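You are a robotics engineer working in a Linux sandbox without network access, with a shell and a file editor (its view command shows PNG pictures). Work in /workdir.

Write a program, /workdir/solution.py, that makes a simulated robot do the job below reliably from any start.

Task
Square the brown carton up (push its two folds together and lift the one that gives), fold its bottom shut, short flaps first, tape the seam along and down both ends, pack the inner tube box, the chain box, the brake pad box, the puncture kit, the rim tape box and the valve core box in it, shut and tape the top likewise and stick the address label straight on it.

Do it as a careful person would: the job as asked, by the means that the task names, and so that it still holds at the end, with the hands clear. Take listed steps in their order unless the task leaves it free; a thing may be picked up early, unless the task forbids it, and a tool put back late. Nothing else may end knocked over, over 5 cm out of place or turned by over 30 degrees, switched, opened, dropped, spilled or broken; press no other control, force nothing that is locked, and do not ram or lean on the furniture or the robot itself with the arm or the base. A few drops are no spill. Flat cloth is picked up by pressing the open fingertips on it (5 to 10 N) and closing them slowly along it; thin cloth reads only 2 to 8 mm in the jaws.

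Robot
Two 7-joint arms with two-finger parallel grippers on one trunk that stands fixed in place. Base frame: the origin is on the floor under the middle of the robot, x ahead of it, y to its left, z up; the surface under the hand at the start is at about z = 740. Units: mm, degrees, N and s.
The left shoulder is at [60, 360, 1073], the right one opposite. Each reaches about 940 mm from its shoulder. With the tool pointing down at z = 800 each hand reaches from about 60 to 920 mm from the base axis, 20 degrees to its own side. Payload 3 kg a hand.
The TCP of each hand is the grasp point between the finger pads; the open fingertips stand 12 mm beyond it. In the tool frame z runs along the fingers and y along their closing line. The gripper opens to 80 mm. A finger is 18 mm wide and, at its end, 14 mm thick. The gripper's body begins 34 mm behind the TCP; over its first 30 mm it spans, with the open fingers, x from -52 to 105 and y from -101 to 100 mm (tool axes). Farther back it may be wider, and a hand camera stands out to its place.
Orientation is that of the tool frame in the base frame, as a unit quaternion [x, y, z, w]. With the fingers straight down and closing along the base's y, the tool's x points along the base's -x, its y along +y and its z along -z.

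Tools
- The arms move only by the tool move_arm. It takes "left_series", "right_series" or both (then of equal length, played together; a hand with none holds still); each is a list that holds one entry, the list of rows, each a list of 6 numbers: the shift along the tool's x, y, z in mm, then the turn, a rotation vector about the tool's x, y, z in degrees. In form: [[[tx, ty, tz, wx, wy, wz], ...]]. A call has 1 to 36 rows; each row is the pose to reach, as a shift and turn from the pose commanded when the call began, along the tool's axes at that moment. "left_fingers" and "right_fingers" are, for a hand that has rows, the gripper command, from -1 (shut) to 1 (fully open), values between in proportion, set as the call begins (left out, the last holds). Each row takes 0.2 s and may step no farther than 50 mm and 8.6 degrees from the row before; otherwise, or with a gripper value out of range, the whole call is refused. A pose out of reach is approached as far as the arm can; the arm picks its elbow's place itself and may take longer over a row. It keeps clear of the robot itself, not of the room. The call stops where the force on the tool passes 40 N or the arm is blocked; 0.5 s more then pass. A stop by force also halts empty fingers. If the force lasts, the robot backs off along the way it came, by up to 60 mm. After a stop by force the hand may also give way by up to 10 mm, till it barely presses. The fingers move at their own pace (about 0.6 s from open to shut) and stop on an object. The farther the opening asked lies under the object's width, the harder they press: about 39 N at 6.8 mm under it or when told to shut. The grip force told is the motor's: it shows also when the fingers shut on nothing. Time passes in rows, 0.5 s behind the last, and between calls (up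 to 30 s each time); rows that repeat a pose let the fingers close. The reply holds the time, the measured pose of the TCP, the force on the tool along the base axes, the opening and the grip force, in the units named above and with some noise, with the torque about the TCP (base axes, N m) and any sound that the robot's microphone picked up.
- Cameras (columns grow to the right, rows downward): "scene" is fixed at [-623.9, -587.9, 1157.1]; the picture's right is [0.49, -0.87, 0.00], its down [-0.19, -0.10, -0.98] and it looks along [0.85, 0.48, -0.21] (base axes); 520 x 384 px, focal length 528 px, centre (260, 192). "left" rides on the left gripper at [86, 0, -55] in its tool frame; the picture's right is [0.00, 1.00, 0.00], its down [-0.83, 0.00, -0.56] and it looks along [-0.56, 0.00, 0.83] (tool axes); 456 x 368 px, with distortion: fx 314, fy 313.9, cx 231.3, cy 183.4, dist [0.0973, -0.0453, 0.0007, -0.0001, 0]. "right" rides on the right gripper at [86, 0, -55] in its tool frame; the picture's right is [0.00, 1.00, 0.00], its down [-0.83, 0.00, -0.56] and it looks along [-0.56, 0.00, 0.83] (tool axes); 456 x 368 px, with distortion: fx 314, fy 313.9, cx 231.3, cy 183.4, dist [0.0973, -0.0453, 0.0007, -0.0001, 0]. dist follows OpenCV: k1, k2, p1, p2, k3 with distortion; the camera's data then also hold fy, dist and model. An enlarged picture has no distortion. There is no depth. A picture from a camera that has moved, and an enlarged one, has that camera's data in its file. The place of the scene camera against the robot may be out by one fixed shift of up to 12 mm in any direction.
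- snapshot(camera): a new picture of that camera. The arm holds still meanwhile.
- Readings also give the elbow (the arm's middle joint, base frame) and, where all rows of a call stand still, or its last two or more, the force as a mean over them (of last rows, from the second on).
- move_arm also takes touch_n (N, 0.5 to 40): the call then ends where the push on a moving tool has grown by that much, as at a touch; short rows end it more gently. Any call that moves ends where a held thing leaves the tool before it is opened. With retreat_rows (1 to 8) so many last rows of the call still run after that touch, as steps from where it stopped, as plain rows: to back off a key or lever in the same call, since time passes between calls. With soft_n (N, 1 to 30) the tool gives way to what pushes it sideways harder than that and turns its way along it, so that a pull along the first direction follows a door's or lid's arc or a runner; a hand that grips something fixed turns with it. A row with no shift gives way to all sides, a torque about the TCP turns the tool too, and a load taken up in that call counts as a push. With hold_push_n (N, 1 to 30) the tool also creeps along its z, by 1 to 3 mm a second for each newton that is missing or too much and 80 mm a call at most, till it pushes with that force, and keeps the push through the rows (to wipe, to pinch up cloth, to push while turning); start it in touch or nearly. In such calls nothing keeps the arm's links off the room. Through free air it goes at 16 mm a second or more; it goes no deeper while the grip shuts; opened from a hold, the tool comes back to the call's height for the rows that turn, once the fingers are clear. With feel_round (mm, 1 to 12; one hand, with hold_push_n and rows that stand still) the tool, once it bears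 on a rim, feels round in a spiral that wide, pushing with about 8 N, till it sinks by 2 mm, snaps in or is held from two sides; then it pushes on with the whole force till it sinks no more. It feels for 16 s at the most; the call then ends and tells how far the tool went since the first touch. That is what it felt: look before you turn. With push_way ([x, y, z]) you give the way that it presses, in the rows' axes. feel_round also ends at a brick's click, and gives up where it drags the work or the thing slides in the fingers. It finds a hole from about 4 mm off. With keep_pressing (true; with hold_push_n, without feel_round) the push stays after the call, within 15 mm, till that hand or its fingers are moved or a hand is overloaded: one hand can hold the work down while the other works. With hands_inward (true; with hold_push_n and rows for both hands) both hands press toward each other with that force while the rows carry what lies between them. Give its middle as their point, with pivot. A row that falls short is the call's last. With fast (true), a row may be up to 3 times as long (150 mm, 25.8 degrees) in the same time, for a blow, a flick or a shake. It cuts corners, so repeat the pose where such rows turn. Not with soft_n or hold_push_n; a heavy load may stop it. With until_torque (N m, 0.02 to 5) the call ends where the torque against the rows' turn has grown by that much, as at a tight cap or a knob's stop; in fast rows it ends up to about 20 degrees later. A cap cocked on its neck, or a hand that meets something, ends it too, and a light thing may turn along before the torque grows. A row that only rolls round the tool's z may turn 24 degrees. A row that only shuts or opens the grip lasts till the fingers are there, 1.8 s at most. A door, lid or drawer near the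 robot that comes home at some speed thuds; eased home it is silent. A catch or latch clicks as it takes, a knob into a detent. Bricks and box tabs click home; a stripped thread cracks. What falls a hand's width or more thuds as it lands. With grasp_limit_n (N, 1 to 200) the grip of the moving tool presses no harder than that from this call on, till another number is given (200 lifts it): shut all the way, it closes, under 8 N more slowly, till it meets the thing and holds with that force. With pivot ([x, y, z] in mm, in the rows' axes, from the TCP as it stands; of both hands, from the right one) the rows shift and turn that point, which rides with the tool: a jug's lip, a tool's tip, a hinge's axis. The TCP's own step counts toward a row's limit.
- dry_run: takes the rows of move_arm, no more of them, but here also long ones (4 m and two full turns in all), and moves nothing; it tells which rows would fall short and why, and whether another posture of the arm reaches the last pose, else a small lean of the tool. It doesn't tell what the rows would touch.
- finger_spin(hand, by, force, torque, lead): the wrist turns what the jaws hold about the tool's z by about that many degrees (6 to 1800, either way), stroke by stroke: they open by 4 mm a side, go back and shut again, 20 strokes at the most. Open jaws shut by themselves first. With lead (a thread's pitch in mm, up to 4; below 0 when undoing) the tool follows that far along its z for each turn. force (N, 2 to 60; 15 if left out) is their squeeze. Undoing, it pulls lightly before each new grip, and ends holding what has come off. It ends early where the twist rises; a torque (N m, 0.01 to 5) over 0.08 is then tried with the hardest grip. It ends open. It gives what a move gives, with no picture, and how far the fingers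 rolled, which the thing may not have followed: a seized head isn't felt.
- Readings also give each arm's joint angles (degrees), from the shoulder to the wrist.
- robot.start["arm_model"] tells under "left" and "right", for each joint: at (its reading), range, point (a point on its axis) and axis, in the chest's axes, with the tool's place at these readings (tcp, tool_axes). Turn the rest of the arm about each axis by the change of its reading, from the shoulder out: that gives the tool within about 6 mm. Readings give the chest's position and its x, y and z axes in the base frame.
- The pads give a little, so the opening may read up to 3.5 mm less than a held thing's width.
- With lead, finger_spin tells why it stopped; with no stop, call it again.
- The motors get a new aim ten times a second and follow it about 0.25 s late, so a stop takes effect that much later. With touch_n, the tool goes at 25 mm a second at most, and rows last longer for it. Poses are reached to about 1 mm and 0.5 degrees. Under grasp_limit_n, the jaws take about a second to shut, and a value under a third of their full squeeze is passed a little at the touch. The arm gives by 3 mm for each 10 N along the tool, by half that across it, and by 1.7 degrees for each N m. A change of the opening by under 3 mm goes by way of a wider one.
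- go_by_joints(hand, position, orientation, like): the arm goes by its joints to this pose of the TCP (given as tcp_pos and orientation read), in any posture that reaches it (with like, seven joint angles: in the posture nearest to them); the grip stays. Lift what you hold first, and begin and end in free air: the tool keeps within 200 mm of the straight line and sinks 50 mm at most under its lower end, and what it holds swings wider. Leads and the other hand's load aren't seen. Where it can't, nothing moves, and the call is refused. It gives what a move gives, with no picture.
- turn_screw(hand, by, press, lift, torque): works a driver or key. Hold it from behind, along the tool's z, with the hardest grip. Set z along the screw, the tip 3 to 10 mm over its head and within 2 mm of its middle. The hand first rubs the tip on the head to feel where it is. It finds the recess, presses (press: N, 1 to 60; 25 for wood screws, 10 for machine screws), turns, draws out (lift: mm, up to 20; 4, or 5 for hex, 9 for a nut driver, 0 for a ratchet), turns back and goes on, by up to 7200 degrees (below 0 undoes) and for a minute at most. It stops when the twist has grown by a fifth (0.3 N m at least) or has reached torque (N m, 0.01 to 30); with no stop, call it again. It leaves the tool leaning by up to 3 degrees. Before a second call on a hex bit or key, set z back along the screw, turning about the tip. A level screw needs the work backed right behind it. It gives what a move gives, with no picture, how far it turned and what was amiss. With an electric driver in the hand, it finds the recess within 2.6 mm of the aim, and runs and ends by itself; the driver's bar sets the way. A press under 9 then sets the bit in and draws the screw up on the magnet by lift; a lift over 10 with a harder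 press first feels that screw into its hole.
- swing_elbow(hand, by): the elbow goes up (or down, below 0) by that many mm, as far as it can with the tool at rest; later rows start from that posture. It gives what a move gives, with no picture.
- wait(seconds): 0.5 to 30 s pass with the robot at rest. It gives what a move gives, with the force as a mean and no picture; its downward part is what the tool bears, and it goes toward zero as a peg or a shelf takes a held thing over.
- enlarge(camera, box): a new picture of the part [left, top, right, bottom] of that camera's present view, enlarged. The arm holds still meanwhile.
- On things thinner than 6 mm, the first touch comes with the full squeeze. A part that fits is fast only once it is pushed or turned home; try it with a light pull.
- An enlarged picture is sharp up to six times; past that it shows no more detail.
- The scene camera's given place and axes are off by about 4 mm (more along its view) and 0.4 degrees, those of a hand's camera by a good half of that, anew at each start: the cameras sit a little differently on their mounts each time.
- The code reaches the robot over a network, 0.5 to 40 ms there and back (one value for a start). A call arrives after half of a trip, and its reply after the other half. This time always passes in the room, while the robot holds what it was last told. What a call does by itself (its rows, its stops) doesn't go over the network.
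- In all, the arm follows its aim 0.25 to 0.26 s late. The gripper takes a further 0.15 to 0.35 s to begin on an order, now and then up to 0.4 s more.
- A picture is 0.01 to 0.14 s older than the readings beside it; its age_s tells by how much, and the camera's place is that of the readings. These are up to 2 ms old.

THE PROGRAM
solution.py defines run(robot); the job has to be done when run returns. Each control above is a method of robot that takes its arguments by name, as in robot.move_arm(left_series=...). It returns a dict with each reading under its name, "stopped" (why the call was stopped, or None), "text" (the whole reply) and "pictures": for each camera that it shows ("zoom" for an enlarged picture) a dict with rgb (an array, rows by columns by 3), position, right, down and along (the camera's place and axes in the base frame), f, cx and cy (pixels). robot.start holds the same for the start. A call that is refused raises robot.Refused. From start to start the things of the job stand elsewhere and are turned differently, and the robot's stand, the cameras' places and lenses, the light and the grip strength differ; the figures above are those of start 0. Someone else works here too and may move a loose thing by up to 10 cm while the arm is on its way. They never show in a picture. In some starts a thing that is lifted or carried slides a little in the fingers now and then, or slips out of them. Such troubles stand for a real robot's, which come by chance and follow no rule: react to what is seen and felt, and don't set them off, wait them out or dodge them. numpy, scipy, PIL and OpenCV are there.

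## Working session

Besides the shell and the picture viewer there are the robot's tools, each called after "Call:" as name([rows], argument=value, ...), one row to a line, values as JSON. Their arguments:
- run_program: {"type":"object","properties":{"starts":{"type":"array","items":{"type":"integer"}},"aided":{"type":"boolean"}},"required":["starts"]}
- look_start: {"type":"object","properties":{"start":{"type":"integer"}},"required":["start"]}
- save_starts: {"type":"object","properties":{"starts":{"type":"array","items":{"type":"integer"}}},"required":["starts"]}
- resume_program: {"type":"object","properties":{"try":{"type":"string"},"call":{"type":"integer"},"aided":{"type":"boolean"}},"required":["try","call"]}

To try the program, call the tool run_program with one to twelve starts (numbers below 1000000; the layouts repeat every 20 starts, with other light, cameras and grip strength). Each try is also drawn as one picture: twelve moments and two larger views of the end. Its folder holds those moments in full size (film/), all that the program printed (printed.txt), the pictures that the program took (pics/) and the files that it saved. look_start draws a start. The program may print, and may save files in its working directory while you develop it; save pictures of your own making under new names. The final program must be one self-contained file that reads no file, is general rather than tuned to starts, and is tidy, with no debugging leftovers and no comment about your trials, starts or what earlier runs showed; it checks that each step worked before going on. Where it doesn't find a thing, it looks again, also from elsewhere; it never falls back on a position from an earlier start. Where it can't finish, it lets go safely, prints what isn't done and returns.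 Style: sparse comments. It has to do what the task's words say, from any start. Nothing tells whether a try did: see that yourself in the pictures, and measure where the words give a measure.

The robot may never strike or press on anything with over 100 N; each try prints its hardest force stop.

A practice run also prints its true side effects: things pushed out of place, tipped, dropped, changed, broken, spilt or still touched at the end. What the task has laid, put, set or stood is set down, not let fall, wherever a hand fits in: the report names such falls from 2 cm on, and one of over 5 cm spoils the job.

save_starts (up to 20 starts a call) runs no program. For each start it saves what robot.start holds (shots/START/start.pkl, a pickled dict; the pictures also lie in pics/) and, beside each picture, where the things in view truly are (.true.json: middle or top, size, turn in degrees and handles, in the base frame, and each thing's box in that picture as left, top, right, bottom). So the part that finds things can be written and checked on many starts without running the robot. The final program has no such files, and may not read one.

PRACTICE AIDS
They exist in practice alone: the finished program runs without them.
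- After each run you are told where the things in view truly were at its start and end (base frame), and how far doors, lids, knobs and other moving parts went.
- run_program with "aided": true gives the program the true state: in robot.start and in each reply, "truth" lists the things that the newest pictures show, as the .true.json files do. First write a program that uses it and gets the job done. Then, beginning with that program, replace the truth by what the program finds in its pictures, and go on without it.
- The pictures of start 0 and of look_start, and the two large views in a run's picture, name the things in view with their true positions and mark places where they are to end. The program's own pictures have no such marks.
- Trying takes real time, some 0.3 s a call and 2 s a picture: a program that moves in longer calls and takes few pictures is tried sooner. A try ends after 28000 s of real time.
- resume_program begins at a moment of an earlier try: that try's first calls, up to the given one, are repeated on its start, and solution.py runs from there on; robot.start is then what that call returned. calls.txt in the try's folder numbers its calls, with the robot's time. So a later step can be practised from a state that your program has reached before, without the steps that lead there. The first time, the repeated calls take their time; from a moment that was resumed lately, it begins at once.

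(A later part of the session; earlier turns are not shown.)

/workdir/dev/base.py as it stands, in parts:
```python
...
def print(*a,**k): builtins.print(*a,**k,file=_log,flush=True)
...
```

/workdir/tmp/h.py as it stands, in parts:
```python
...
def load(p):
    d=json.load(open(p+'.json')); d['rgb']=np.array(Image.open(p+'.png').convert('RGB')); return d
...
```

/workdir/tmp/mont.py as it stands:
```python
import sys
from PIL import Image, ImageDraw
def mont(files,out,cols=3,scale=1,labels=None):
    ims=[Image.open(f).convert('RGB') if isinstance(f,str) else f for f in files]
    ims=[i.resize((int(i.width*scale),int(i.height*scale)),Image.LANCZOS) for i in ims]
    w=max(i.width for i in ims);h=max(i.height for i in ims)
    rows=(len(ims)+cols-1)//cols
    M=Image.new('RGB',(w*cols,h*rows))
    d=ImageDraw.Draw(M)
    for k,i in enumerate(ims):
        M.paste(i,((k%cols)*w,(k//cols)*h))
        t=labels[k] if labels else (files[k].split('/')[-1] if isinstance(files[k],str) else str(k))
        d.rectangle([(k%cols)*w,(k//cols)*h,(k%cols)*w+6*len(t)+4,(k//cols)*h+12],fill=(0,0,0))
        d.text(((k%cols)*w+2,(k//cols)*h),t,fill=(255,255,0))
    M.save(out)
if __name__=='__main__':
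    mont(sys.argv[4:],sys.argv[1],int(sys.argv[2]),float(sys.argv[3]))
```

Call:
run_program(starts=[5,11,12,13,14,15,16,17,18,19], aided=true)

```text
start 5: the program crashed; ended at 5 s after 6 calls; force stops 0; side effects: none; picture: runs/052_start5/film.png
truly, at the start (base frame, mm): inner tube box middle [412.0, 304.0, 761.0], turned 0.0 degrees; brown carton inside top [623.0, 91.0, 818.0], turned 175.0 degrees; chain box middle [429.0, 430.0, 754.0], turned -27.0 degrees; brake pad box middle [334.0, 416.0, 755.0], turned -89.0 degrees; puncture kit middle [533.0, 291.0, 751.0], turned -79.0 degrees; rim tape box middle [613.0, 366.0, 752.0], turned -67.0 degrees; valve core box middle [750.0, 275.0, 752.0], turned 67.0 degrees; address label middle [434.0, -405.0, 815.0], turned -102.0 degrees; brown carton left top flap middle [647.0, -41.0, 748.0], turned to 0.0 degrees (shut 90.0, open 0.0); brown carton front top flap middle [612.0, -42.0, 742.0], turned to 0.0 degrees (shut 90.0, open 0.0); brown carton left wall middle [654.0, 43.0, 748.0], turned to 2.0 degrees (shut 90.0, open 0.0); brown carton back top flap middle [463.0, -30.0, 751.0], turned to 0.0 degrees (shut 90.0, open 0.0); brown carton back wall middle [470.0, 59.0, 751.0], turned to 178.0 degrees (shut 90.0, open 0.0); brown carton right top flap middle [428.0, -23.0, 744.0], turned to -0.0 degrees (shut 90.0, open 0.0); sprocket spacer middle [603.0, 505.0, 755.0], turned -90.0 degrees; brown carton left bottom flap middle [661.0, 128.0, 748.0], turned to 0.0 degrees (shut 90.0, open 0.0)
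truly, at the end (base frame, mm): inner tube box middle [412.0, 304.0, 761.0], turned 0.0 degrees; brown carton inside top [623.0, 91.0, 818.0], turned 175.0 degrees; chain box middle [429.0, 430.0, 754.0], turned -27.0 degrees; brake pad box middle [334.0, 416.0, 755.0], turned -89.0 degrees; puncture kit middle [533.0, 291.0, 751.0], turned -79.0 degrees; rim tape box middle [613.0, 366.0, 752.0], turned -67.0 degrees; valve core box middle [750.0, 275.0, 752.0], turned 67.0 degrees; address label middle [434.0, -405.0, 815.0], turned -102.0 degrees; brown carton back top flap middle [463.0, -30.0, 751.0], turned to 0.0 degrees (shut 90.0, open 0.0); brown carton back wall middle [470.0, 59.0, 751.0], turned to 178.0 degrees (shut 90.0, open 0.0); brown carton right top flap middle [428.0, -23.0, 744.0], turned to -0.0 degrees (shut 90.0, open 0.0); brown carton front top flap middle [612.0, -42.0, 742.0], turned to 0.0 degrees (shut 90.0, open 0.0); brown carton back bottom flap middle [477.0, 147.0, 751.0], turned to 0.0 degrees (shut 90.0, open 0.0); brown carton left top flap middle [647.0, -41.0, 748.0], turned to 0.0 degrees (shut 90.0, open 0.0); brown carton left wall middle [654.0, 43.0, 748.0], turned to 2.0 degrees (shut 90.0, open 0.0); sprocket spacer middle [603.0, 505.0, 755.0], turned -90.0 degrees
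truly, parts that move: brown carton left top flap turns from 90 (shut) to 0 (open) degrees: 0 at the start, 0 to 0 on the way, 0 at the end; brown carton front top flap turns from 90 (shut) to 0 (open) degrees: 0 at the start, 0 to 0 on the way, 0 at the end; brown carton left wall turns from 90 (shut) to 0 (open) degrees: 2 at the start, 2 to 2 on the way, 2 at the end; brown carton back top flap turns from 90 (shut) to 0 (open) degrees: 0 at the start, 0 to 0 on the way, 0 at the end; brown carton back wall turns from 90 (shut) to 0 (open) degrees: 178 at the start, 178 to 178 on the way, 178 at the end; brown carton right top flap turns from 90 (shut) to 0 (open) degrees: -0 at the start, -0 to -0 on the way, -0 at the end; brown carton left bottom flap turns from 90 (shut) to 0 (open) degrees: 0 at the start, 0 to 0 on the way, 0 at the end; brown carton back bottom flap turns from 90 (shut) to 0 (open) degrees: 0 at the start, 0 to 0 on the way, 0 at the end
Traceback (most recent call last):
  File "solution.py", line 464, in run
    try: run0(robot)
         ~~~~^^^^^^^
  File "solution.py", line 451, in run0
    t=T['brown carton inside']; yw=t['yaw']+90; F=(A(*t['centre'][:2],740)+45*az(yw),rot(Z,yw))
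                                                      ~^^^^^^^^^^
KeyError: 'centre'

start 11: the program crashed; ended at 5 s after 6 calls; force stops 0; side effects: none; picture: runs/052_start11/film.png
truly, at the start (base frame, mm): brown carton middle [532.0, 92.0, 742.0], turned -85.0 degrees; inner tube box middle [473.0, 281.0, 761.0], turned -176.0 degrees; brown carton inside top [488.0, 87.0, 818.0], turned -85.0 degrees; chain box middle [505.0, 400.0, 754.0], turned -157.0 degrees; brake pad box middle [812.0, 355.0, 755.0], turned 7.0 degrees; puncture kit middle [708.0, 306.0, 751.0], turned 72.0 degrees; rim tape box middle [617.0, 312.0, 752.0], turned 52.0 degrees; valve core box middle [719.0, 131.0, 752.0], turned 26.0 degrees; address label middle [559.0, -399.0, 815.0], turned -88.0 degrees; brown carton back bottom flap middle [458.0, -66.0, 751.0], turned to 0.0 degrees (shut 90.0, open 0.0); brown carton back wall middle [547.0, -58.0, 751.0], turned to 178.0 degrees (shut 90.0, open 0.0); brown carton right bottom flap middle [466.0, -101.0, 744.0], turned to -0.0 degrees (shut 90.0, open 0.0); brown carton right wall middle [550.0, -93.0, 744.0], turned to 2.0 degrees (shut 90.0, open 0.0); brown carton back top flap middle [635.0, -49.0, 751.0], turned to 0.0 degrees (shut 90.0, open 0.0); brown carton front bottom flap middle [444.0, 83.0, 742.0], turned to 0.0 degrees (shut 90.0, open 0.0); brown carton left bottom flap middle [445.0, 118.0, 748.0], turned to 0.0 degrees (shut 90.0, open 0.0)
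truly, at the end (base frame, mm): brown carton middle [532.0, 92.0, 742.0], turned -85.0 degrees; inner tube box middle [473.0, 281.0, 761.0], turned -176.0 degrees; brown carton inside top [488.0, 87.0, 818.0], turned -85.0 degrees; chain box middle [505.0, 400.0, 754.0], turned -157.0 degrees; brake pad box middle [812.0, 355.0, 755.0], turned 7.0 degrees; puncture kit middle [708.0, 306.0, 751.0], turned 72.0 degrees; rim tape box middle [617.0, 312.0, 752.0], turned 52.0 degrees; valve core box middle [719.0, 131.0, 752.0], turned 26.0 degrees; address label middle [559.0, -399.0, 815.0], turned -88.0 degrees; brown carton back wall middle [547.0, -58.0, 751.0], turned to 178.0 degrees (shut 90.0, open 0.0); brown carton back bottom flap middle [458.0, -66.0, 751.0], turned to 0.0 degrees (shut 90.0, open 0.0); brown carton right wall middle [550.0, -93.0, 744.0], turned to 2.0 degrees (shut 90.0, open 0.0); brown carton right bottom flap middle [466.0, -101.0, 744.0], turned to -0.0 degrees (shut 90.0, open 0.0); brown carton front bottom flap middle [444.0, 83.0, 742.0], turned to 0.0 degrees (shut 90.0, open 0.0); brown carton left wall middle [529.0, 127.0, 748.0], turned to 2.0 degrees (shut 90.0, open 0.0); brown carton left bottom flap middle [445.0, 118.0, 748.0], turned to 0.0 degrees (shut 90.0, open 0.0)
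truly, parts that move: brown carton back bottom flap turns from 90 (shut) to 0 (open) degrees: 0 at the start, 0 to 0 on the way, 0 at the end; brown carton back wall turns from 90 (shut) to 0 (open) degrees: 178 at the start, 178 to 178 on the way, 178 at the end; brown carton right bottom flap turns from 90 (shut) to 0 (open) degrees: -0 at the start, -0 to -0 on the way, -0 at the end; brown carton right wall turns from 90 (shut) to 0 (open) degrees: 2 at the start, 2 to 2 on the way, 2 at the end; brown carton back top flap turns from 90 (shut) to 0 (open) degrees: 0 at the start, 0 to 0 on the way, 0 at the end; brown carton front bottom flap turns from 90 (shut) to 0 (open) degrees: 0 at the start, 0 to 0 on the way, 0 at the end; brown carton left bottom flap turns from 90 (shut) to 0 (open) degrees: 0 at the start, 0 to 0 on the way, 0 at the end; brown carton left wall turns from 90 (shut) to 0 (open) degrees: 2 at the start, 2 to 2 on the way, 2 at the end
Traceback (most recent call last):
  File "solution.py", line 464, in run
    try: run0(robot)
         ~~~~^^^^^^^
  File "solution.py", line 451, in run0
    t=T['brown carton inside']; yw=t['yaw']+90; F=(A(*t['centre'][:2],740)+45*az(yw),rot(Z,yw))
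                                                      ~^^^^^^^^^^
KeyError: 'centre'

start 12: the program crashed; ended at 4 s after 6 calls; force stops 0; side effects: none; picture: runs/052_start12/film.png
truly, at the start (base frame, mm): brown carton middle [389.0, 35.0, 742.0], turned -76.0 degrees; inner tube box middle [338.0, 233.0, 761.0], turned -1.0 degrees; brown carton inside top [346.0, 24.0, 818.0], turned -76.0 degrees; chain box middle [337.0, 345.0, 754.0], turned 37.0 degrees; brake pad box middle [599.0, 81.0, 755.0], turned -121.0 degrees; puncture kit middle [481.0, 350.0, 751.0], turned -135.0 degrees; rim tape box middle [460.0, 236.0, 752.0], turned -105.0 degrees; valve core box middle [653.0, 254.0, 752.0], turned 71.0 degrees; address label middle [454.0, -465.0, 815.0], turned -77.0 degrees; leaflet middle [788.0, -58.0, 873.0], turned -91.0 degrees; sprocket spacer middle [553.0, 455.0, 755.0], turned -90.0 degrees; sprocket spacer middle [628.0, 455.0, 755.0], turned -90.0 degrees; brown carton back top flap middle [511.0, -90.0, 751.0], turned to 0.0 degrees (shut 90.0, open 0.0); sprocket spacer middle [703.0, 455.0, 755.0], turned -90.0 degrees; spacer rest middle [628.0, 498.0, 747.0], turned -90.0 degrees; twelve-tooth sprocket middle [563.0, 540.0, 756.0], turned -90.0 degrees
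truly, at the end (base frame, mm): brown carton middle [389.0, 35.0, 742.0], turned -76.0 degrees; inner tube box middle [338.0, 233.0, 761.0], turned -1.0 degrees; brown carton inside top [346.0, 24.0, 818.0], turned -76.0 degrees; chain box middle [337.0, 345.0, 754.0], turned 37.0 degrees; brake pad box middle [599.0, 81.0, 755.0], turned -121.0 degrees; puncture kit middle [481.0, 350.0, 751.0], turned -135.0 degrees; rim tape box middle [460.0, 236.0, 752.0], turned -105.0 degrees; valve core box middle [653.0, 254.0, 752.0], turned 71.0 degrees; address label middle [454.0, -465.0, 815.0], turned -77.0 degrees; brown carton back top flap middle [511.0, -90.0, 751.0], turned to 0.0 degrees (shut 90.0, open 0.0); brown carton front top flap middle [475.0, 56.0, 742.0], turned to 0.0 degrees (shut 90.0, open 0.0); brown carton left top flap middle [463.0, 89.0, 748.0], turned to 0.0 degrees (shut 90.0, open 0.0); sprocket spacer middle [553.0, 455.0, 755.0], turned -90.0 degrees; brown carton back wall middle [425.0, -111.0, 751.0], turned to 178.0 degrees (shut 90.0, open 0.0); brown carton left wall middle [381.0, 69.0, 748.0], turned to 2.0 degrees (shut 90.0, open 0.0); sprocket spacer middle [628.0, 455.0, 755.0], turned -90.0 degrees
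truly, parts that move: brown carton back top flap turns from 90 (shut) to 0 (open) degrees: 0 at the start, 0 to 0 on the way, 0 at the end; brown carton back wall turns from 90 (shut) to 0 (open) degrees: 178 at the start, 178 to 178 on the way, 178 at the end; brown carton back bottom flap turns from 90 (shut) to 0 (open) degrees: 0 at the start, 0 to 0 on the way, 0 at the end; brown carton front top flap turns from 90 (shut) to 0 (open) degrees: 0 at the start, 0 to 0 on the way, 0 at the end; brown carton left top flap turns from 90 (shut) to 0 (open) degrees: 0 at the start, 0 to 0 on the way, 0 at the end; brown carton left wall turns from 90 (shut) to 0 (open) degrees: 2 at the start, 2 to 2 on the way, 2 at the end
Traceback (most recent call last):
  File "solution.py", line 464, in run
    try: run0(robot)
         ~~~~^^^^^^^
  File "solution.py", line 451, in run0
    t=T['brown carton inside']; yw=t['yaw']+90; F=(A(*t['centre'][:2],740)+45*az(yw),rot(Z,yw))
                                                      ~^^^^^^^^^^
KeyError: 'centre'

start 13: the program crashed; ended at 5 s after 6 calls; force stops 0; side effects: none; picture: runs/052_start13/film.png
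truly, at the start (base frame, mm): brown carton middle [525.0, 167.0, 742.0], turned -70.0 degrees; inner tube box middle [465.0, 456.0, 761.0], turned 90.0 degrees; brown carton inside top [483.0, 152.0, 818.0], turned -70.0 degrees; chain box middle [368.0, 450.0, 754.0], turned 26.0 degrees; brake pad box middle [662.0, 454.0, 755.0], turned 1.0 degrees; puncture kit middle [693.0, 346.0, 751.0], turned -44.0 degrees; rim tape box middle [501.0, 345.0, 752.0], turned -154.0 degrees; valve core box middle [562.0, 467.0, 752.0], turned 43.0 degrees; address label middle [435.0, -353.0, 815.0], turned -100.0 degrees; brown carton back wall middle [577.0, 27.0, 751.0], turned to 178.0 degrees (shut 90.0, open 0.0); brown carton back bottom flap middle [494.0, -4.0, 751.0], turned to 0.0 degrees (shut 90.0, open 0.0); red tape gun middle [557.0, -188.0, 769.0], turned 4.0 degrees; brown carton back top flap middle [660.0, 57.0, 751.0], turned to 0.0 degrees (shut 90.0, open 0.0); brown carton front bottom flap middle [442.0, 137.0, 742.0], turned to 0.0 degrees (shut 90.0, open 0.0); brown carton left bottom flap middle [433.0, 171.0, 748.0], turned to 0.0 degrees (shut 90.0, open 0.0); brown carton left wall middle [513.0, 200.0, 748.0], turned to 2.0 degrees (shut 90.0, open 0.0)
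truly, at the end (base frame, mm): brown carton middle [525.0, 167.0, 742.0], turned -70.0 degrees; inner tube box middle [465.0, 456.0, 761.0], turned 90.0 degrees; brown carton inside top [483.0, 152.0, 818.0], turned -70.0 degrees; chain box middle [368.0, 450.0, 754.0], turned 26.0 degrees; brake pad box middle [662.0, 454.0, 755.0], turned 1.0 degrees; puncture kit middle [693.0, 346.0, 751.0], turned -44.0 degrees; rim tape box middle [501.0, 345.0, 752.0], turned -154.0 degrees; valve core box middle [562.0, 467.0, 752.0], turned 43.0 degrees; address label middle [435.0, -353.0, 815.0], turned -100.0 degrees; brown carton back bottom flap middle [494.0, -4.0, 751.0], turned to 0.0 degrees (shut 90.0, open 0.0); brown carton back wall middle [577.0, 27.0, 751.0], turned to 178.0 degrees (shut 90.0, open 0.0); brown carton left wall middle [513.0, 200.0, 748.0], turned to 2.0 degrees (shut 90.0, open 0.0); brown carton left top flap middle [593.0, 229.0, 748.0], turned to 0.0 degrees (shut 90.0, open 0.0); red tape gun middle [557.0, -188.0, 769.0], turned 4.0 degrees; brown carton back top flap middle [660.0, 57.0, 751.0], turned to 0.0 degrees (shut 90.0, open 0.0); brown carton front bottom flap middle [442.0, 137.0, 742.0], turned to 0.0 degrees (shut 90.0, open 0.0)
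truly, parts that move: brown carton back wall turns from 90 (shut) to 0 (open) degrees: 178 at the start, 178 to 178 on the way, 178 at the end; brown carton back bottom flap turns from 90 (shut) to 0 (open) degrees: 0 at the start, 0 to 0 on the way, 0 at the end; brown carton back top flap turns from 90 (shut) to 0 (open) degrees: 0 at the start, 0 to 0 on the way, 0 at the end; brown carton front bottom flap turns from 90 (shut) to 0 (open) degrees: 0 at the start, 0 to 0 on the way, 0 at the end; brown carton left bottom flap turns from 90 (shut) to 0 (open) degrees: 0 at the start, 0 to 0 on the way, 0 at the end; brown carton left wall turns from 90 (shut) to 0 (open) degrees: 2 at the start, 2 to 2 on the way, 2 at the end; brown carton left top flap turns from 90 (shut) to 0 (open) degrees: 0 at the start, 0 to 0 on the way, 0 at the end; brown carton front top flap turns from 90 (shut) to 0 (open) degrees: 0 at the start, 0 to 0 on the way, 0 at the end
Traceback (most recent call last):
  File "solution.py", line 464, in run
    try: run0(robot)
         ~~~~^^^^^^^
  File "solution.py", line 451, in run0
    t=T['brown carton inside']; yw=t['yaw']+90; F=(A(*t['centre'][:2],740)+45*az(yw),rot(Z,yw))
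                                                      ~^^^^^^^^^^
KeyError: 'centre'

start 14: the program crashed; ended at 4 s after 6 calls; force stops 0; side effects: none; picture: runs/052_start14/film.png
truly, at the start (base frame, mm): inner tube box middle [407.0, 175.0, 761.0], turned -11.0 degrees; brown carton inside top [381.0, -29.0, 818.0], turned -77.0 degrees; chain box middle [387.0, 321.0, 754.0], turned 130.0 degrees; brake pad box middle [624.0, 62.0, 755.0], turned 67.0 degrees; puncture kit middle [565.0, 217.0, 751.0], turned -171.0 degrees; rim tape box middle [662.0, 173.0, 752.0], turned 118.0 degrees; valve core box middle [661.0, 323.0, 752.0], turned -150.0 degrees; address label middle [473.0, -501.0, 815.0], turned -103.0 degrees; brown carton back top flap middle [544.0, -145.0, 751.0], turned to 0.0 degrees (shut 90.0, open 0.0); sprocket spacer middle [603.0, 405.0, 755.0], turned -90.0 degrees; sprocket spacer middle [678.0, 405.0, 755.0], turned -90.0 degrees; red tape gun middle [518.0, -327.0, 769.0], turned 10.0 degrees; sprocket spacer middle [753.0, 405.0, 755.0], turned -90.0 degrees; brown carton right wall middle [465.0, -199.0, 744.0], turned to 2.0 degrees (shut 90.0, open 0.0); brown carton back wall middle [458.0, -165.0, 751.0], turned to 178.0 degrees (shut 90.0, open 0.0); spacer rest middle [678.0, 448.0, 747.0], turned -90.0 degrees
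truly, at the end (base frame, mm): brown carton middle [424.0, -19.0, 742.0], turned -77.0 degrees; inner tube box middle [407.0, 175.0, 761.0], turned -11.0 degrees; brown carton inside top [381.0, -29.0, 818.0], turned -77.0 degrees; chain box middle [387.0, 321.0, 754.0], turned 130.0 degrees; brake pad box middle [624.0, 62.0, 755.0], turned 67.0 degrees; puncture kit middle [565.0, 217.0, 751.0], turned -171.0 degrees; rim tape box middle [662.0, 173.0, 752.0], turned 118.0 degrees; valve core box middle [661.0, 323.0, 752.0], turned -150.0 degrees; address label middle [473.0, -501.0, 815.0], turned -103.0 degrees; brown carton left top flap middle [499.0, 34.0, 748.0], turned to 0.0 degrees (shut 90.0, open 0.0); brown carton front top flap middle [511.0, 1.0, 742.0], turned to 0.0 degrees (shut 90.0, open 0.0); brown carton left wall middle [416.0, 15.0, 748.0], turned to 2.0 degrees (shut 90.0, open 0.0); sprocket spacer middle [603.0, 405.0, 755.0], turned -90.0 degrees; brown carton back top flap middle [544.0, -145.0, 751.0], turned to 0.0 degrees (shut 90.0, open 0.0); brown carton back wall middle [458.0, -165.0, 751.0], turned to 178.0 degrees (shut 90.0, open 0.0); brown carton left bottom flap middle [333.0, -4.0, 748.0], turned to 0.0 degrees (shut 90.0, open 0.0)
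truly, parts that move: brown carton back top flap turns from 90 (shut) to 0 (open) degrees: 0 at the start, 0 to 0 on the way, 0 at the end; brown carton right wall turns from 90 (shut) to 0 (open) degrees: 2 at the start, 2 to 2 on the way, 2 at the end; brown carton back wall turns from 90 (shut) to 0 (open) degrees: 178 at the start, 178 to 178 on the way, 178 at the end; brown carton back bottom flap turns from 90 (shut) to 0 (open) degrees: 0 at the start, 0 to 0 on the way, 0 at the end; brown carton right bottom flap turns from 90 (shut) to 0 (open) degrees: -0 at the start, -0 to -0 on the way, -0 at the end; brown carton left top flap turns from 90 (shut) to 0 (open) degrees: 0 at the start, 0 to 0 on the way, 0 at the end; brown carton front top flap turns from 90 (shut) to 0 (open) degrees: 0 at the start, 0 to 0 on the way, 0 at the end; brown carton left wall turns from 90 (shut) to 0 (open) degrees: 2 at the start, 2 to 2 on the way, 2 at the end
Traceback (most recent call last):
  File "solution.py", line 464, in run
    try: run0(robot)
         ~~~~^^^^^^^
  File "solution.py", line 451, in run0
    t=T['brown carton inside']; yw=t['yaw']+90; F=(A(*t['centre'][:2],740)+45*az(yw),rot(Z,yw))
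                                                      ~^^^^^^^^^^
KeyError: 'centre'

start 15: the program crashed; ended at 4 s after 6 calls; force stops 0; side effects: none; picture: runs/052_start15/film.png
truly, at the start (base frame, mm): inner tube box middle [499.0, 229.0, 761.0], turned -161.0 degrees; brown carton inside top [381.0, 19.0, 818.0], turned -78.0 degrees; chain box middle [469.0, 378.0, 754.0], turned 1.0 degrees; brake pad box middle [693.0, 265.0, 755.0], turned 96.0 degrees; puncture kit middle [678.0, -1.0, 751.0], turned -36.0 degrees; rim tape box middle [673.0, 110.0, 752.0], turned 51.0 degrees; valve core box middle [617.0, 313.0, 752.0], turned 108.0 degrees; address label middle [402.0, -470.0, 815.0], turned -79.0 degrees; brown carton back top flap middle [543.0, -99.0, 751.0], turned to 0.0 degrees (shut 90.0, open 0.0); brown carton back wall middle [456.0, -118.0, 751.0], turned to 178.0 degrees (shut 90.0, open 0.0); sprocket spacer middle [603.0, 455.0, 755.0], turned -90.0 degrees; brown carton front top flap middle [512.0, 47.0, 742.0], turned to 0.0 degrees (shut 90.0, open 0.0); brown carton back bottom flap middle [369.0, -136.0, 751.0], turned to 0.0 degrees (shut 90.0, open 0.0); sprocket spacer middle [678.0, 455.0, 755.0], turned -90.0 degrees; brown carton left top flap middle [501.0, 81.0, 748.0], turned to 0.0 degrees (shut 90.0, open 0.0); brown carton right bottom flap middle [380.0, -170.0, 744.0], turned to -0.0 degrees (shut 90.0, open 0.0)
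truly, at the end (base frame, mm): brown carton middle [425.0, 29.0, 742.0], turned -78.0 degrees; inner tube box middle [499.0, 229.0, 761.0], turned -161.0 degrees; brown carton inside top [381.0, 19.0, 818.0], turned -78.0 degrees; chain box middle [469.0, 378.0, 754.0], turned 1.0 degrees; brake pad box middle [693.0, 265.0, 755.0], turned 96.0 degrees; puncture kit middle [678.0, -1.0, 751.0], turned -36.0 degrees; rim tape box middle [673.0, 110.0, 752.0], turned 51.0 degrees; valve core box middle [617.0, 313.0, 752.0], turned 108.0 degrees; address label middle [402.0, -470.0, 815.0], turned -79.0 degrees; brown carton left top flap middle [501.0, 81.0, 748.0], turned to 0.0 degrees (shut 90.0, open 0.0); brown carton front top flap middle [512.0, 47.0, 742.0], turned to 0.0 degrees (shut 90.0, open 0.0); brown carton back top flap middle [543.0, -99.0, 751.0], turned to 0.0 degrees (shut 90.0, open 0.0); brown carton left wall middle [418.0, 63.0, 748.0], turned to 2.0 degrees (shut 90.0, open 0.0); brown carton back wall middle [456.0, -118.0, 751.0], turned to 178.0 degrees (shut 90.0, open 0.0); sprocket spacer middle [603.0, 455.0, 755.0], turned -90.0 degrees; brown carton left bottom flap middle [334.0, 45.0, 748.0], turned to 0.0 degrees (shut 90.0, open 0.0)
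truly, parts that move: brown carton back top flap turns from 90 (shut) to 0 (open) degrees: 0 at the start, 0 to 0 on the way, 0 at the end; brown carton back wall turns from 90 (shut) to 0 (open) degrees: 178 at the start, 178 to 178 on the way, 178 at the end; brown carton front top flap turns from 90 (shut) to 0 (open) degrees: 0 at the start, 0 to 0 on the way, 0 at the end; brown carton back bottom flap turns from 90 (shut) to 0 (open) degrees: 0 at the start, 0 to 0 on the way, 0 at the end; brown carton left top flap turns from 90 (shut) to 0 (open) degrees: 0 at the start, 0 to 0 on the way, 0 at the end; brown carton right bottom flap turns from 90 (shut) to 0 (open) degrees: -0 at the start, -0 to -0 on the way, -0 at the end; brown carton left wall turns from 90 (shut) to 0 (open) degrees: 2 at the start, 2 to 2 on the way, 2 at the end; brown carton left bottom flap turns from 90 (shut) to 0 (open) degrees: 0 at the start, 0 to 0 on the way, 0 at the end
Traceback (most recent call last):
  File "solution.py", line 464, in run
    try: run0(robot)
         ~~~~^^^^^^^
  File "solution.py", line 451, in run0
    t=T['brown carton inside']; yw=t['yaw']+90; F=(A(*t['centre'][:2],740)+45*az(yw),rot(Z,yw))
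                                                      ~^^^^^^^^^^
KeyError: 'centre'

start 16: the program crashed; ended at 4 s after 6 calls; force stops 0; side effects: none; picture: runs/052_start16/film.png
truly, at the start (base frame, mm): brown carton middle [614.0, 18.0, 742.0], turned -92.0 degrees; inner tube box middle [579.0, 225.0, 761.0], turned 163.0 degrees; brown carton inside top [570.0, 20.0, 818.0], turned -92.0 degrees; chain box middle [539.0, 366.0, 754.0], turned -17.0 degrees; brake pad box middle [724.0, 203.0, 755.0], turned -63.0 degrees; puncture kit middle [638.0, 344.0, 751.0], turned 93.0 degrees; rim tape box middle [803.0, 114.0, 752.0], turned -85.0 degrees; valve core box middle [830.0, 219.0, 752.0], turned 37.0 degrees; address label middle [647.0, -467.0, 815.0], turned -96.0 degrees; brown carton back bottom flap middle [520.0, -128.0, 751.0], turned to 0.0 degrees (shut 90.0, open 0.0); brown carton right bottom flap middle [522.0, -163.0, 744.0], turned to -0.0 degrees (shut 90.0, open 0.0); brown carton back wall middle [609.0, -131.0, 751.0], turned to 178.0 degrees (shut 90.0, open 0.0); brown carton front bottom flap middle [526.0, 22.0, 742.0], turned to 0.0 degrees (shut 90.0, open 0.0); brown carton left bottom flap middle [531.0, 57.0, 748.0], turned to 0.0 degrees (shut 90.0, open 0.0); brown carton left wall middle [616.0, 53.0, 748.0], turned to 2.0 degrees (shut 90.0, open 0.0); brown carton back top flap middle [697.0, -135.0, 751.0], turned to 0.0 degrees (shut 90.0, open 0.0)
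truly, at the end (base frame, mm): brown carton middle [614.0, 18.0, 742.0], turned -92.0 degrees; inner tube box middle [579.0, 225.0, 761.0], turned 163.0 degrees; brown carton inside top [570.0, 20.0, 818.0], turned -92.0 degrees; chain box middle [539.0, 366.0, 754.0], turned -17.0 degrees; brake pad box middle [724.0, 203.0, 755.0], turned -63.0 degrees; puncture kit middle [638.0, 344.0, 751.0], turned 93.0 degrees; rim tape box middle [803.0, 114.0, 752.0], turned -85.0 degrees; valve core box middle [830.0, 219.0, 752.0], turned 37.0 degrees; address label middle [647.0, -467.0, 815.0], turned -96.0 degrees; brown carton left bottom flap middle [531.0, 57.0, 748.0], turned to 0.0 degrees (shut 90.0, open 0.0); brown carton front bottom flap middle [526.0, 22.0, 742.0], turned to 0.0 degrees (shut 90.0, open 0.0); brown carton back bottom flap middle [520.0, -128.0, 751.0], turned to 0.0 degrees (shut 90.0, open 0.0); brown carton left wall middle [616.0, 53.0, 748.0], turned to 2.0 degrees (shut 90.0, open 0.0); brown carton back wall middle [609.0, -131.0, 751.0], turned to 178.0 degrees (shut 90.0, open 0.0); brown carton right bottom flap middle [522.0, -163.0, 744.0], turned to -0.0 degrees (shut 90.0, open 0.0); brown carton left top flap middle [701.0, 50.0, 748.0], turned to 0.0 degrees (shut 90.0, open 0.0)
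truly, parts that move: brown carton back bottom flap turns from 90 (shut) to 0 (open) degrees: 0 at the start, 0 to 0 on the way, 0 at the end; brown carton right bottom flap turns from 90 (shut) to 0 (open) degrees: -0 at the start, -0 to -0 on the way, -0 at the end; brown carton back wall turns from 90 (shut) to 0 (open) degrees: 178 at the start, 178 to 178 on the way, 178 at the end; brown carton front bottom flap turns from 90 (shut) to 0 (open) degrees: 0 at the start, 0 to 0 on the way, 0 at the end; brown carton left bottom flap turns from 90 (shut) to 0 (open) degrees: 0 at the start, 0 to 0 on the way, 0 at the end; brown carton left wall turns from 90 (shut) to 0 (open) degrees: 2 at the start, 2 to 2 on the way, 2 at the end; brown carton back top flap turns from 90 (shut) to 0 (open) degrees: 0 at the start, 0 to 0 on the way, 0 at the end; brown carton left top flap turns from 90 (shut) to 0 (open) degrees: 0 at the start, 0 to 0 on the way, 0 at the end
Traceback (most recent call last):
  File "solution.py", line 464, in run
    try: run0(robot)
         ~~~~^^^^^^^
  File "solution.py", line 451, in run0
    t=T['brown carton inside']; yw=t['yaw']+90; F=(A(*t['centre'][:2],740)+45*az(yw),rot(Z,yw))
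                                                      ~^^^^^^^^^^
KeyError: 'centre'

start 17: the program crashed; ended at 5 s after 6 calls; force stops 0; side effects: none; picture: runs/052_start17/film.png
truly, at the start (base frame, mm): brown carton middle [494.0, 114.0, 742.0], turned -94.0 degrees; inner tube box middle [506.0, 411.0, 761.0], turned 74.0 degrees; brown carton inside top [449.0, 117.0, 818.0], turned -94.0 degrees; chain box middle [378.0, 412.0, 754.0], turned -131.0 degrees; brake pad box middle [405.0, 294.0, 755.0], turned -66.0 degrees; puncture kit middle [636.0, 324.0, 751.0], turned 147.0 degrees; rim tape box middle [701.0, 116.0, 752.0], turned -53.0 degrees; valve core box middle [729.0, 320.0, 752.0], turned -17.0 degrees; address label middle [509.0, -414.0, 815.0], turned -75.0 degrees; brown carton back top flap middle [573.0, -41.0, 751.0], turned to 0.0 degrees (shut 90.0, open 0.0); brown carton back wall middle [484.0, -36.0, 751.0], turned to 178.0 degrees (shut 90.0, open 0.0); brown carton right wall middle [482.0, -71.0, 744.0], turned to 2.0 degrees (shut 90.0, open 0.0); brown carton front top flap middle [582.0, 108.0, 742.0], turned to 0.0 degrees (shut 90.0, open 0.0); brown carton back bottom flap middle [396.0, -30.0, 751.0], turned to 0.0 degrees (shut 90.0, open 0.0); brown carton left top flap middle [581.0, 144.0, 748.0], turned to 0.0 degrees (shut 90.0, open 0.0); brown carton right bottom flap middle [397.0, -66.0, 744.0], turned to -0.0 degrees (shut 90.0, open 0.0)
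truly, at the end (base frame, mm): brown carton middle [494.0, 114.0, 742.0], turned -94.0 degrees; inner tube box middle [506.0, 411.0, 761.0], turned 74.0 degrees; brown carton inside top [449.0, 117.0, 818.0], turned -94.0 degrees; chain box middle [378.0, 412.0, 754.0], turned -131.0 degrees; brake pad box middle [405.0, 294.0, 755.0], turned -66.0 degrees; puncture kit middle [636.0, 324.0, 751.0], turned 147.0 degrees; rim tape box middle [701.0, 116.0, 752.0], turned -53.0 degrees; valve core box middle [729.0, 320.0, 752.0], turned -17.0 degrees; address label middle [509.0, -414.0, 815.0], turned -75.0 degrees; brown carton back wall middle [484.0, -36.0, 751.0], turned to 178.0 degrees (shut 90.0, open 0.0); brown carton back top flap middle [573.0, -41.0, 751.0], turned to 0.0 degrees (shut 90.0, open 0.0); brown carton right wall middle [482.0, -71.0, 744.0], turned to 2.0 degrees (shut 90.0, open 0.0); brown carton back bottom flap middle [396.0, -30.0, 751.0], turned to 0.0 degrees (shut 90.0, open 0.0); brown carton right bottom flap middle [397.0, -66.0, 744.0], turned to -0.0 degrees (shut 90.0, open 0.0); brown carton left wall middle [496.0, 149.0, 748.0], turned to 2.0 degrees (shut 90.0, open 0.0); brown carton front top flap middle [582.0, 108.0, 742.0], turned to 0.0 degrees (shut 90.0, open 0.0)
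truly, parts that move: brown carton back top flap turns from 90 (shut) to 0 (open) degrees: 0 at the start, 0 to 0 on the way, 0 at the end; brown carton back wall turns from 90 (shut) to 0 (open) degrees: 178 at the start, 178 to 178 on the way, 178 at the end; brown carton right wall turns from 90 (shut) to 0 (open) degrees: 2 at the start, 2 to 2 on the way, 2 at the end; brown carton front top flap turns from 90 (shut) to 0 (open) degrees: 0 at the start, 0 to 0 on the way, 0 at the end; brown carton back bottom flap turns from 90 (shut) to 0 (open) degrees: 0 at the start, 0 to 0 on the way, 0 at the end; brown carton left top flap turns from 90 (shut) to 0 (open) degrees: 0 at the start, 0 to 0 on the way, 0 at the end; brown carton right bottom flap turns from 90 (shut) to 0 (open) degrees: -0 at the start, -0 to -0 on the way, -0 at the end; brown carton left wall turns from 90 (shut) to 0 (open) degrees: 2 at the start, 2 to 2 on the way, 2 at the end
Traceback (most recent call last):
  File "solution.py", line 464, in run
    try: run0(robot)
         ~~~~^^^^^^^
  File "solution.py", line 451, in run0
    t=T['brown carton inside']; yw=t['yaw']+90; F=(A(*t['centre'][:2],740)+45*az(yw),rot(Z,yw))
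                                                      ~^^^^^^^^^^
KeyError: 'centre'

start 18: the program crashed; ended at 6 s after 6 calls; force stops 0; side effects: none; picture: runs/052_start18/film.png
truly, at the start (base frame, mm): brown carton middle [606.0, 203.0, 742.0], turned -79.0 degrees; inner tube box middle [784.0, 269.0, 761.0], turned -107.0 degrees; brown carton inside top [562.0, 194.0, 818.0], turned -79.0 degrees; chain box middle [499.0, 507.0, 754.0], turned -104.0 degrees; brake pad box middle [577.0, 378.0, 755.0], turned 142.0 degrees; puncture kit middle [727.0, 404.0, 751.0], turned -47.0 degrees; rim tape box middle [829.0, 399.0, 752.0], turned -122.0 degrees; valve core box middle [726.0, 484.0, 752.0], turned -177.0 degrees; address label middle [505.0, -300.0, 815.0], turned -91.0 degrees; brown carton back bottom flap middle [547.0, 39.0, 751.0], turned to 0.0 degrees (shut 90.0, open 0.0); brown carton back wall middle [634.0, 56.0, 751.0], turned to 178.0 degrees (shut 90.0, open 0.0); brown carton back top flap middle [722.0, 72.0, 751.0], turned to 0.0 degrees (shut 90.0, open 0.0); red tape gun middle [632.0, -141.0, 769.0], turned 1.0 degrees; brown carton front bottom flap middle [519.0, 186.0, 742.0], turned to 0.0 degrees (shut 90.0, open 0.0); brown carton left bottom flap middle [516.0, 221.0, 748.0], turned to 0.0 degrees (shut 90.0, open 0.0); brown carton left wall middle [599.0, 237.0, 748.0], turned to 2.0 degrees (shut 90.0, open 0.0)
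truly, at the end (base frame, mm): brown carton middle [606.0, 203.0, 742.0], turned -79.0 degrees; inner tube box middle [784.0, 269.0, 761.0], turned -107.0 degrees; brown carton inside top [562.0, 194.0, 818.0], turned -79.0 degrees; chain box middle [499.0, 507.0, 754.0], turned -104.0 degrees; brake pad box middle [577.0, 378.0, 755.0], turned 142.0 degrees; puncture kit middle [727.0, 404.0, 751.0], turned -47.0 degrees; rim tape box middle [829.0, 399.0, 752.0], turned -122.0 degrees; valve core box middle [726.0, 484.0, 752.0], turned -177.0 degrees; address label middle [505.0, -300.0, 815.0], turned -91.0 degrees; brown carton back bottom flap middle [547.0, 39.0, 751.0], turned to 0.0 degrees (shut 90.0, open 0.0); brown carton left bottom flap middle [516.0, 221.0, 748.0], turned to 0.0 degrees (shut 90.0, open 0.0); brown carton back wall middle [634.0, 56.0, 751.0], turned to 178.0 degrees (shut 90.0, open 0.0); brown carton left wall middle [599.0, 237.0, 748.0], turned to 2.0 degrees (shut 90.0, open 0.0); brown carton front bottom flap middle [519.0, 186.0, 742.0], turned to 0.0 degrees (shut 90.0, open 0.0); red tape gun middle [632.0, -141.0, 769.0], turned 1.0 degrees; brown carton left top flap middle [683.0, 253.0, 748.0], turned to 0.0 degrees (shut 90.0, open 0.0)
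truly, parts that move: brown carton back bottom flap turns from 90 (shut) to 0 (open) degrees: 0 at the start, 0 to 0 on the way, 0 at the end; brown carton back wall turns from 90 (shut) to 0 (open) degrees: 178 at the start, 178 to 178 on the way, 178 at the end; brown carton back top flap turns from 90 (shut) to 0 (open) degrees: 0 at the start, 0 to 0 on the way, 0 at the end; brown carton front bottom flap turns from 90 (shut) to 0 (open) degrees: 0 at the start, 0 to 0 on the way, 0 at the end; brown carton left bottom flap turns from 90 (shut) to 0 (open) degrees: 0 at the start, 0 to 0 on the way, 0 at the end; brown carton left wall turns from 90 (shut) to 0 (open) degrees: 2 at the start, 2 to 2 on the way, 2 at the end; brown carton left top flap turns from 90 (shut) to 0 (open) degrees: 0 at the start, 0 to 0 on the way, 0 at the end; brown carton right bottom flap turns from 90 (shut) to 0 (open) degrees: -0 at the start, -0 to -0 on the way, -0 at the end
Traceback (most recent call last):
  File "solution.py", line 464, in run
    try: run0(robot)
         ~~~~^^^^^^^
  File "solution.py", line 451, in run0
    t=T['brown carton inside']; yw=t['yaw']+90; F=(A(*t['centre'][:2],740)+45*az(yw),rot(Z,yw))
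                                                      ~^^^^^^^^^^
KeyError: 'centre'

start 19: the program crashed; ended at 4 s after 6 calls; force stops 0; side effects: none; picture: runs/052_start19/film.png
truly, at the start (base frame, mm): brown carton middle [468.0, -6.0, 742.0], turned -74.0 degrees; inner tube box middle [367.0, 181.0, 761.0], turned -21.0 degrees; brown carton inside top [425.0, -18.0, 818.0], turned -74.0 degrees; chain box middle [392.0, 328.0, 754.0], turned -167.0 degrees; brake pad box middle [490.0, 229.0, 755.0], turned -118.0 degrees; puncture kit middle [651.0, 139.0, 751.0], turned 78.0 degrees; rim tape box middle [646.0, 29.0, 752.0], turned 59.0 degrees; valve core box middle [618.0, 270.0, 752.0], turned -134.0 degrees; address label middle [500.0, -518.0, 815.0], turned -85.0 degrees; brown carton back wall middle [509.0, -150.0, 751.0], turned to 178.0 degrees (shut 90.0, open 0.0); red tape gun middle [497.0, -330.0, 769.0], turned -9.0 degrees; brown carton back top flap middle [594.0, -126.0, 751.0], turned to 0.0 degrees (shut 90.0, open 0.0); brown carton back bottom flap middle [423.0, -175.0, 751.0], turned to 0.0 degrees (shut 90.0, open 0.0); brown carton right bottom flap middle [437.0, -207.0, 744.0], turned to -0.0 degrees (shut 90.0, open 0.0); sprocket spacer middle [603.0, 405.0, 755.0], turned -90.0 degrees; sprocket spacer middle [678.0, 405.0, 755.0], turned -90.0 degrees
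truly, at the end (base frame, mm): brown carton middle [468.0, -6.0, 742.0], turned -74.0 degrees; inner tube box middle [367.0, 181.0, 761.0], turned -21.0 degrees; brown carton inside top [425.0, -18.0, 818.0], turned -74.0 degrees; chain box middle [392.0, 328.0, 754.0], turned -167.0 degrees; brake pad box middle [490.0, 229.0, 755.0], turned -118.0 degrees; puncture kit middle [651.0, 139.0, 751.0], turned 78.0 degrees; rim tape box middle [646.0, 29.0, 752.0], turned 59.0 degrees; valve core box middle [618.0, 270.0, 752.0], turned -134.0 degrees; address label middle [500.0, -518.0, 815.0], turned -85.0 degrees; brown carton left wall middle [458.0, 28.0, 748.0], turned to 2.0 degrees (shut 90.0, open 0.0); brown carton left top flap middle [540.0, 51.0, 748.0], turned to 0.0 degrees (shut 90.0, open 0.0); brown carton front top flap middle [553.0, 18.0, 742.0], turned to 0.0 degrees (shut 90.0, open 0.0); sprocket spacer middle [603.0, 405.0, 755.0], turned -90.0 degrees; brown carton left bottom flap middle [376.0, 4.0, 748.0], turned to 0.0 degrees (shut 90.0, open 0.0); brown carton front bottom flap middle [382.0, -30.0, 742.0], turned to 0.0 degrees (shut 90.0, open 0.0); brown carton back wall middle [509.0, -150.0, 751.0], turned to 178.0 degrees (shut 90.0, open 0.0)
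truly, parts that move: brown carton back wall turns from 90 (shut) to 0 (open) degrees: 178 at the start, 178 to 178 on the way, 178 at the end; brown carton back top flap turns from 90 (shut) to 0 (open) degrees: 0 at the start, 0 to 0 on the way, 0 at the end; brown carton back bottom flap turns from 90 (shut) to 0 (open) degrees: 0 at the start, 0 to 0 on the way, 0 at the end; brown carton right bottom flap turns from 90 (shut) to 0 (open) degrees: -0 at the start, -0 to -0 on the way, -0 at the end; brown carton front top flap turns from 90 (shut) to 0 (open) degrees: 0 at the start, 0 to 0 on the way, 0 at the end; brown carton left wall turns from 90 (shut) to 0 (open) degrees: 2 at the start, 2 to 2 on the way, 2 at the end; brown carton left top flap turns from 90 (shut) to 0 (open) degrees: 0 at the start, 0 to 0 on the way, 0 at the end; brown carton left bottom flap turns from 90 (shut) to 0 (open) degrees: 0 at the start, 0 to 0 on the way, 0 at the end
Traceback (most recent call last):
  File "solution.py", line 464, in run
    try: run0(robot)
         ~~~~^^^^^^^
  File "solution.py", line 451, in run0
    t=T['brown carton inside']; yw=t['yaw']+90; F=(A(*t['centre'][:2],740)+45*az(yw),rot(Z,yw))
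                                                      ~^^^^^^^^^^
KeyError: 'centre'
```

```bash
cd /workdir; cat > tmp/lays.py <<'E'
import json,glob,numpy as np
out={}
for i in range(20):
    T={}
    for f in sorted(glob.glob(f'/workdir/runs/05[012]_start{i}/all.json')):
        for k,v in json.load(open(f)).items(): T.setdefault(k,v)
    for p in glob.glob(f'/workdir/shots/{i}/pics/*.true.json'):
        d=json.load(open(p)); d=d if isinstance(d,list) else d.get('things',d)
        for t in d: T.setdefault(t['name'],t)
    out[i]=T
json.dump(out,open('/workdir/tmp/lays.json','w'))
for i,T in out.items():
    t=T['brown carton inside']; a=np.radians(t['yaw']+90)
    c=np.array(t['top'][:2])+45*np.array([np.cos(a),np.sin(a)])
    g=lambda n:(T[n]['centre'][:2]+[T[n]['yaw']]) if n in T else None
    print(i,np.round(c),t['yaw'],'gun',g('red tape gun'),'lab',g('address label'),'leaf',g('leaflet'))
print(sorted({k for T in out.values() for k in T}))
print(out[12]['leaflet'],out[12]['label feeder'] if 'label feeder' in out[12] else '')
E
python3 tmp/lays.py; python3 tmp/mont.py tmp/m.png 3 1 runs/052_start5/o{L,M,R}.png runs/052_start12/o{L,M,R}.png  runs/052_start18/o{L,M,R}.png
```

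```text
0 [390. 147.] -82.0 gun [495.0, -196.0, -3.0] lab [441.0, -360.0, -85.0] leaf [885.0, 174.0, -104.0]
1 [501. -10.] -74.0 gun [546.0, -327.0, 2.0] lab [470.0, -504.0, -99.0] leaf [919.0, 37.0, -85.0]
2 [423. 100.] -90.0 gun [452.0, -254.0, 0.0] lab [423.0, -410.0, -90.0] leaf [787.0, 25.0, -90.0]
3 [477. 198.] -87.0 gun [586.0, -135.0, -10.0] lab [470.0, -314.0, -80.0] leaf [933.0, 173.0, -84.0]
4 [405. 204.] -82.0 gun [483.0, -126.0, 5.0] lab [488.0, -325.0, -84.0] leaf [787.0, 151.0, -94.0]
5 [619.  46.] 175.0 gun [490.0, -250.0, 1.0] lab [434.0, -405.0, -102.0] leaf None
6 [523.  50.] -90.0 gun [552.0, -305.0, 0.0] lab [523.0, -460.0, -90.0] leaf [887.0, -25.0, -90.0]
7 [523.  50.] -90.0 gun [552.0, -305.0, 0.0] lab [523.0, -460.0, -90.0] leaf [887.0, -25.0, -90.0]
8 [573. 200.] -90.0 gun [602.0, -154.0, 0.0] lab [573.0, -310.0, -90.0] leaf [937.0, 125.0, -90.0]
9 [548.  39.] -89.0 gun [606.0, -285.0, 6.0] lab [607.0, -446.0, -95.0] leaf [875.0, 20.0, -90.0]
10 [518.  91.] -87.0 gun [570.0, -232.0, -10.0] lab [471.0, -412.0, -84.0] leaf None
11 [533.  91.] -85.0 gun [640.0, -254.0, -1.0] lab [559.0, -399.0, -88.0] leaf None
12 [390.  35.] -76.0 gun [435.0, -288.0, -1.0] lab [454.0, -465.0, -77.0] leaf [788.0, -58.0, -91.0]
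13 [525. 167.] -70.0 gun [557.0, -188.0, 4.0] lab [435.0, -353.0, -100.0] leaf None
14 [425. -19.] -77.0 gun [518.0, -327.0, 10.0] lab [473.0, -501.0, -103.0] leaf None
15 [425.  28.] -78.0 gun [473.0, -293.0, 4.0] lab [402.0, -470.0, -79.0] leaf None
16 [615.  18.] -92.0 gun [664.0, -303.0, -5.0] lab [647.0, -467.0, -96.0] leaf None
17 [494. 114.] -94.0 gun [539.0, -227.0, 7.0] lab [509.0, -414.0, -75.0] leaf None
18 [606. 203.] -79.0 gun [632.0, -141.0, 1.0] lab [505.0, -300.0, -91.0] leaf None
19 [468.  -6.] -74.0 gun [497.0, -330.0, -9.0] lab [500.0, -518.0, -85.0] leaf None
['address label', 'black lockring', 'brake pad box', 'brown carton', 'brown carton back bottom flap', 'brown carton back top flap', 'brown carton back wall', 'brown carton front bottom flap', 'brown carton front top flap', 'brown carton inside', 'brown carton left bottom flap', 'brown carton left top flap', 'brown carton left wall', 'brown carton right bottom flap', 'brown carton right top flap', 'brown carton right wall', 'chain box', 'inner tube box', 'label feeder', 'leaflet', 'puncture kit', 'red tape gun', 'rim tape box', 'spacer rest', 'sprocket spacer', 'twelve-tooth sprocket', 'valve core box']
{'name': 'leaflet', 'centre': [788.0, -58.0, 873.0], 'size': [420.0, 193.0, 265.0], 'yaw': -91.0, 'tilt': 0, 'foot_top_z': [740.0, 1005.0], 'box': [18, 28, 178, 221]} {'name': 'label feeder', 'centre': [479.0, -459.0, 777.0], 'size': [120.0, 118.0, 75.0], 'yaw': -77.0, 'tilt': 0, 'foot_top_z': [740.0, 815.0]}
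```

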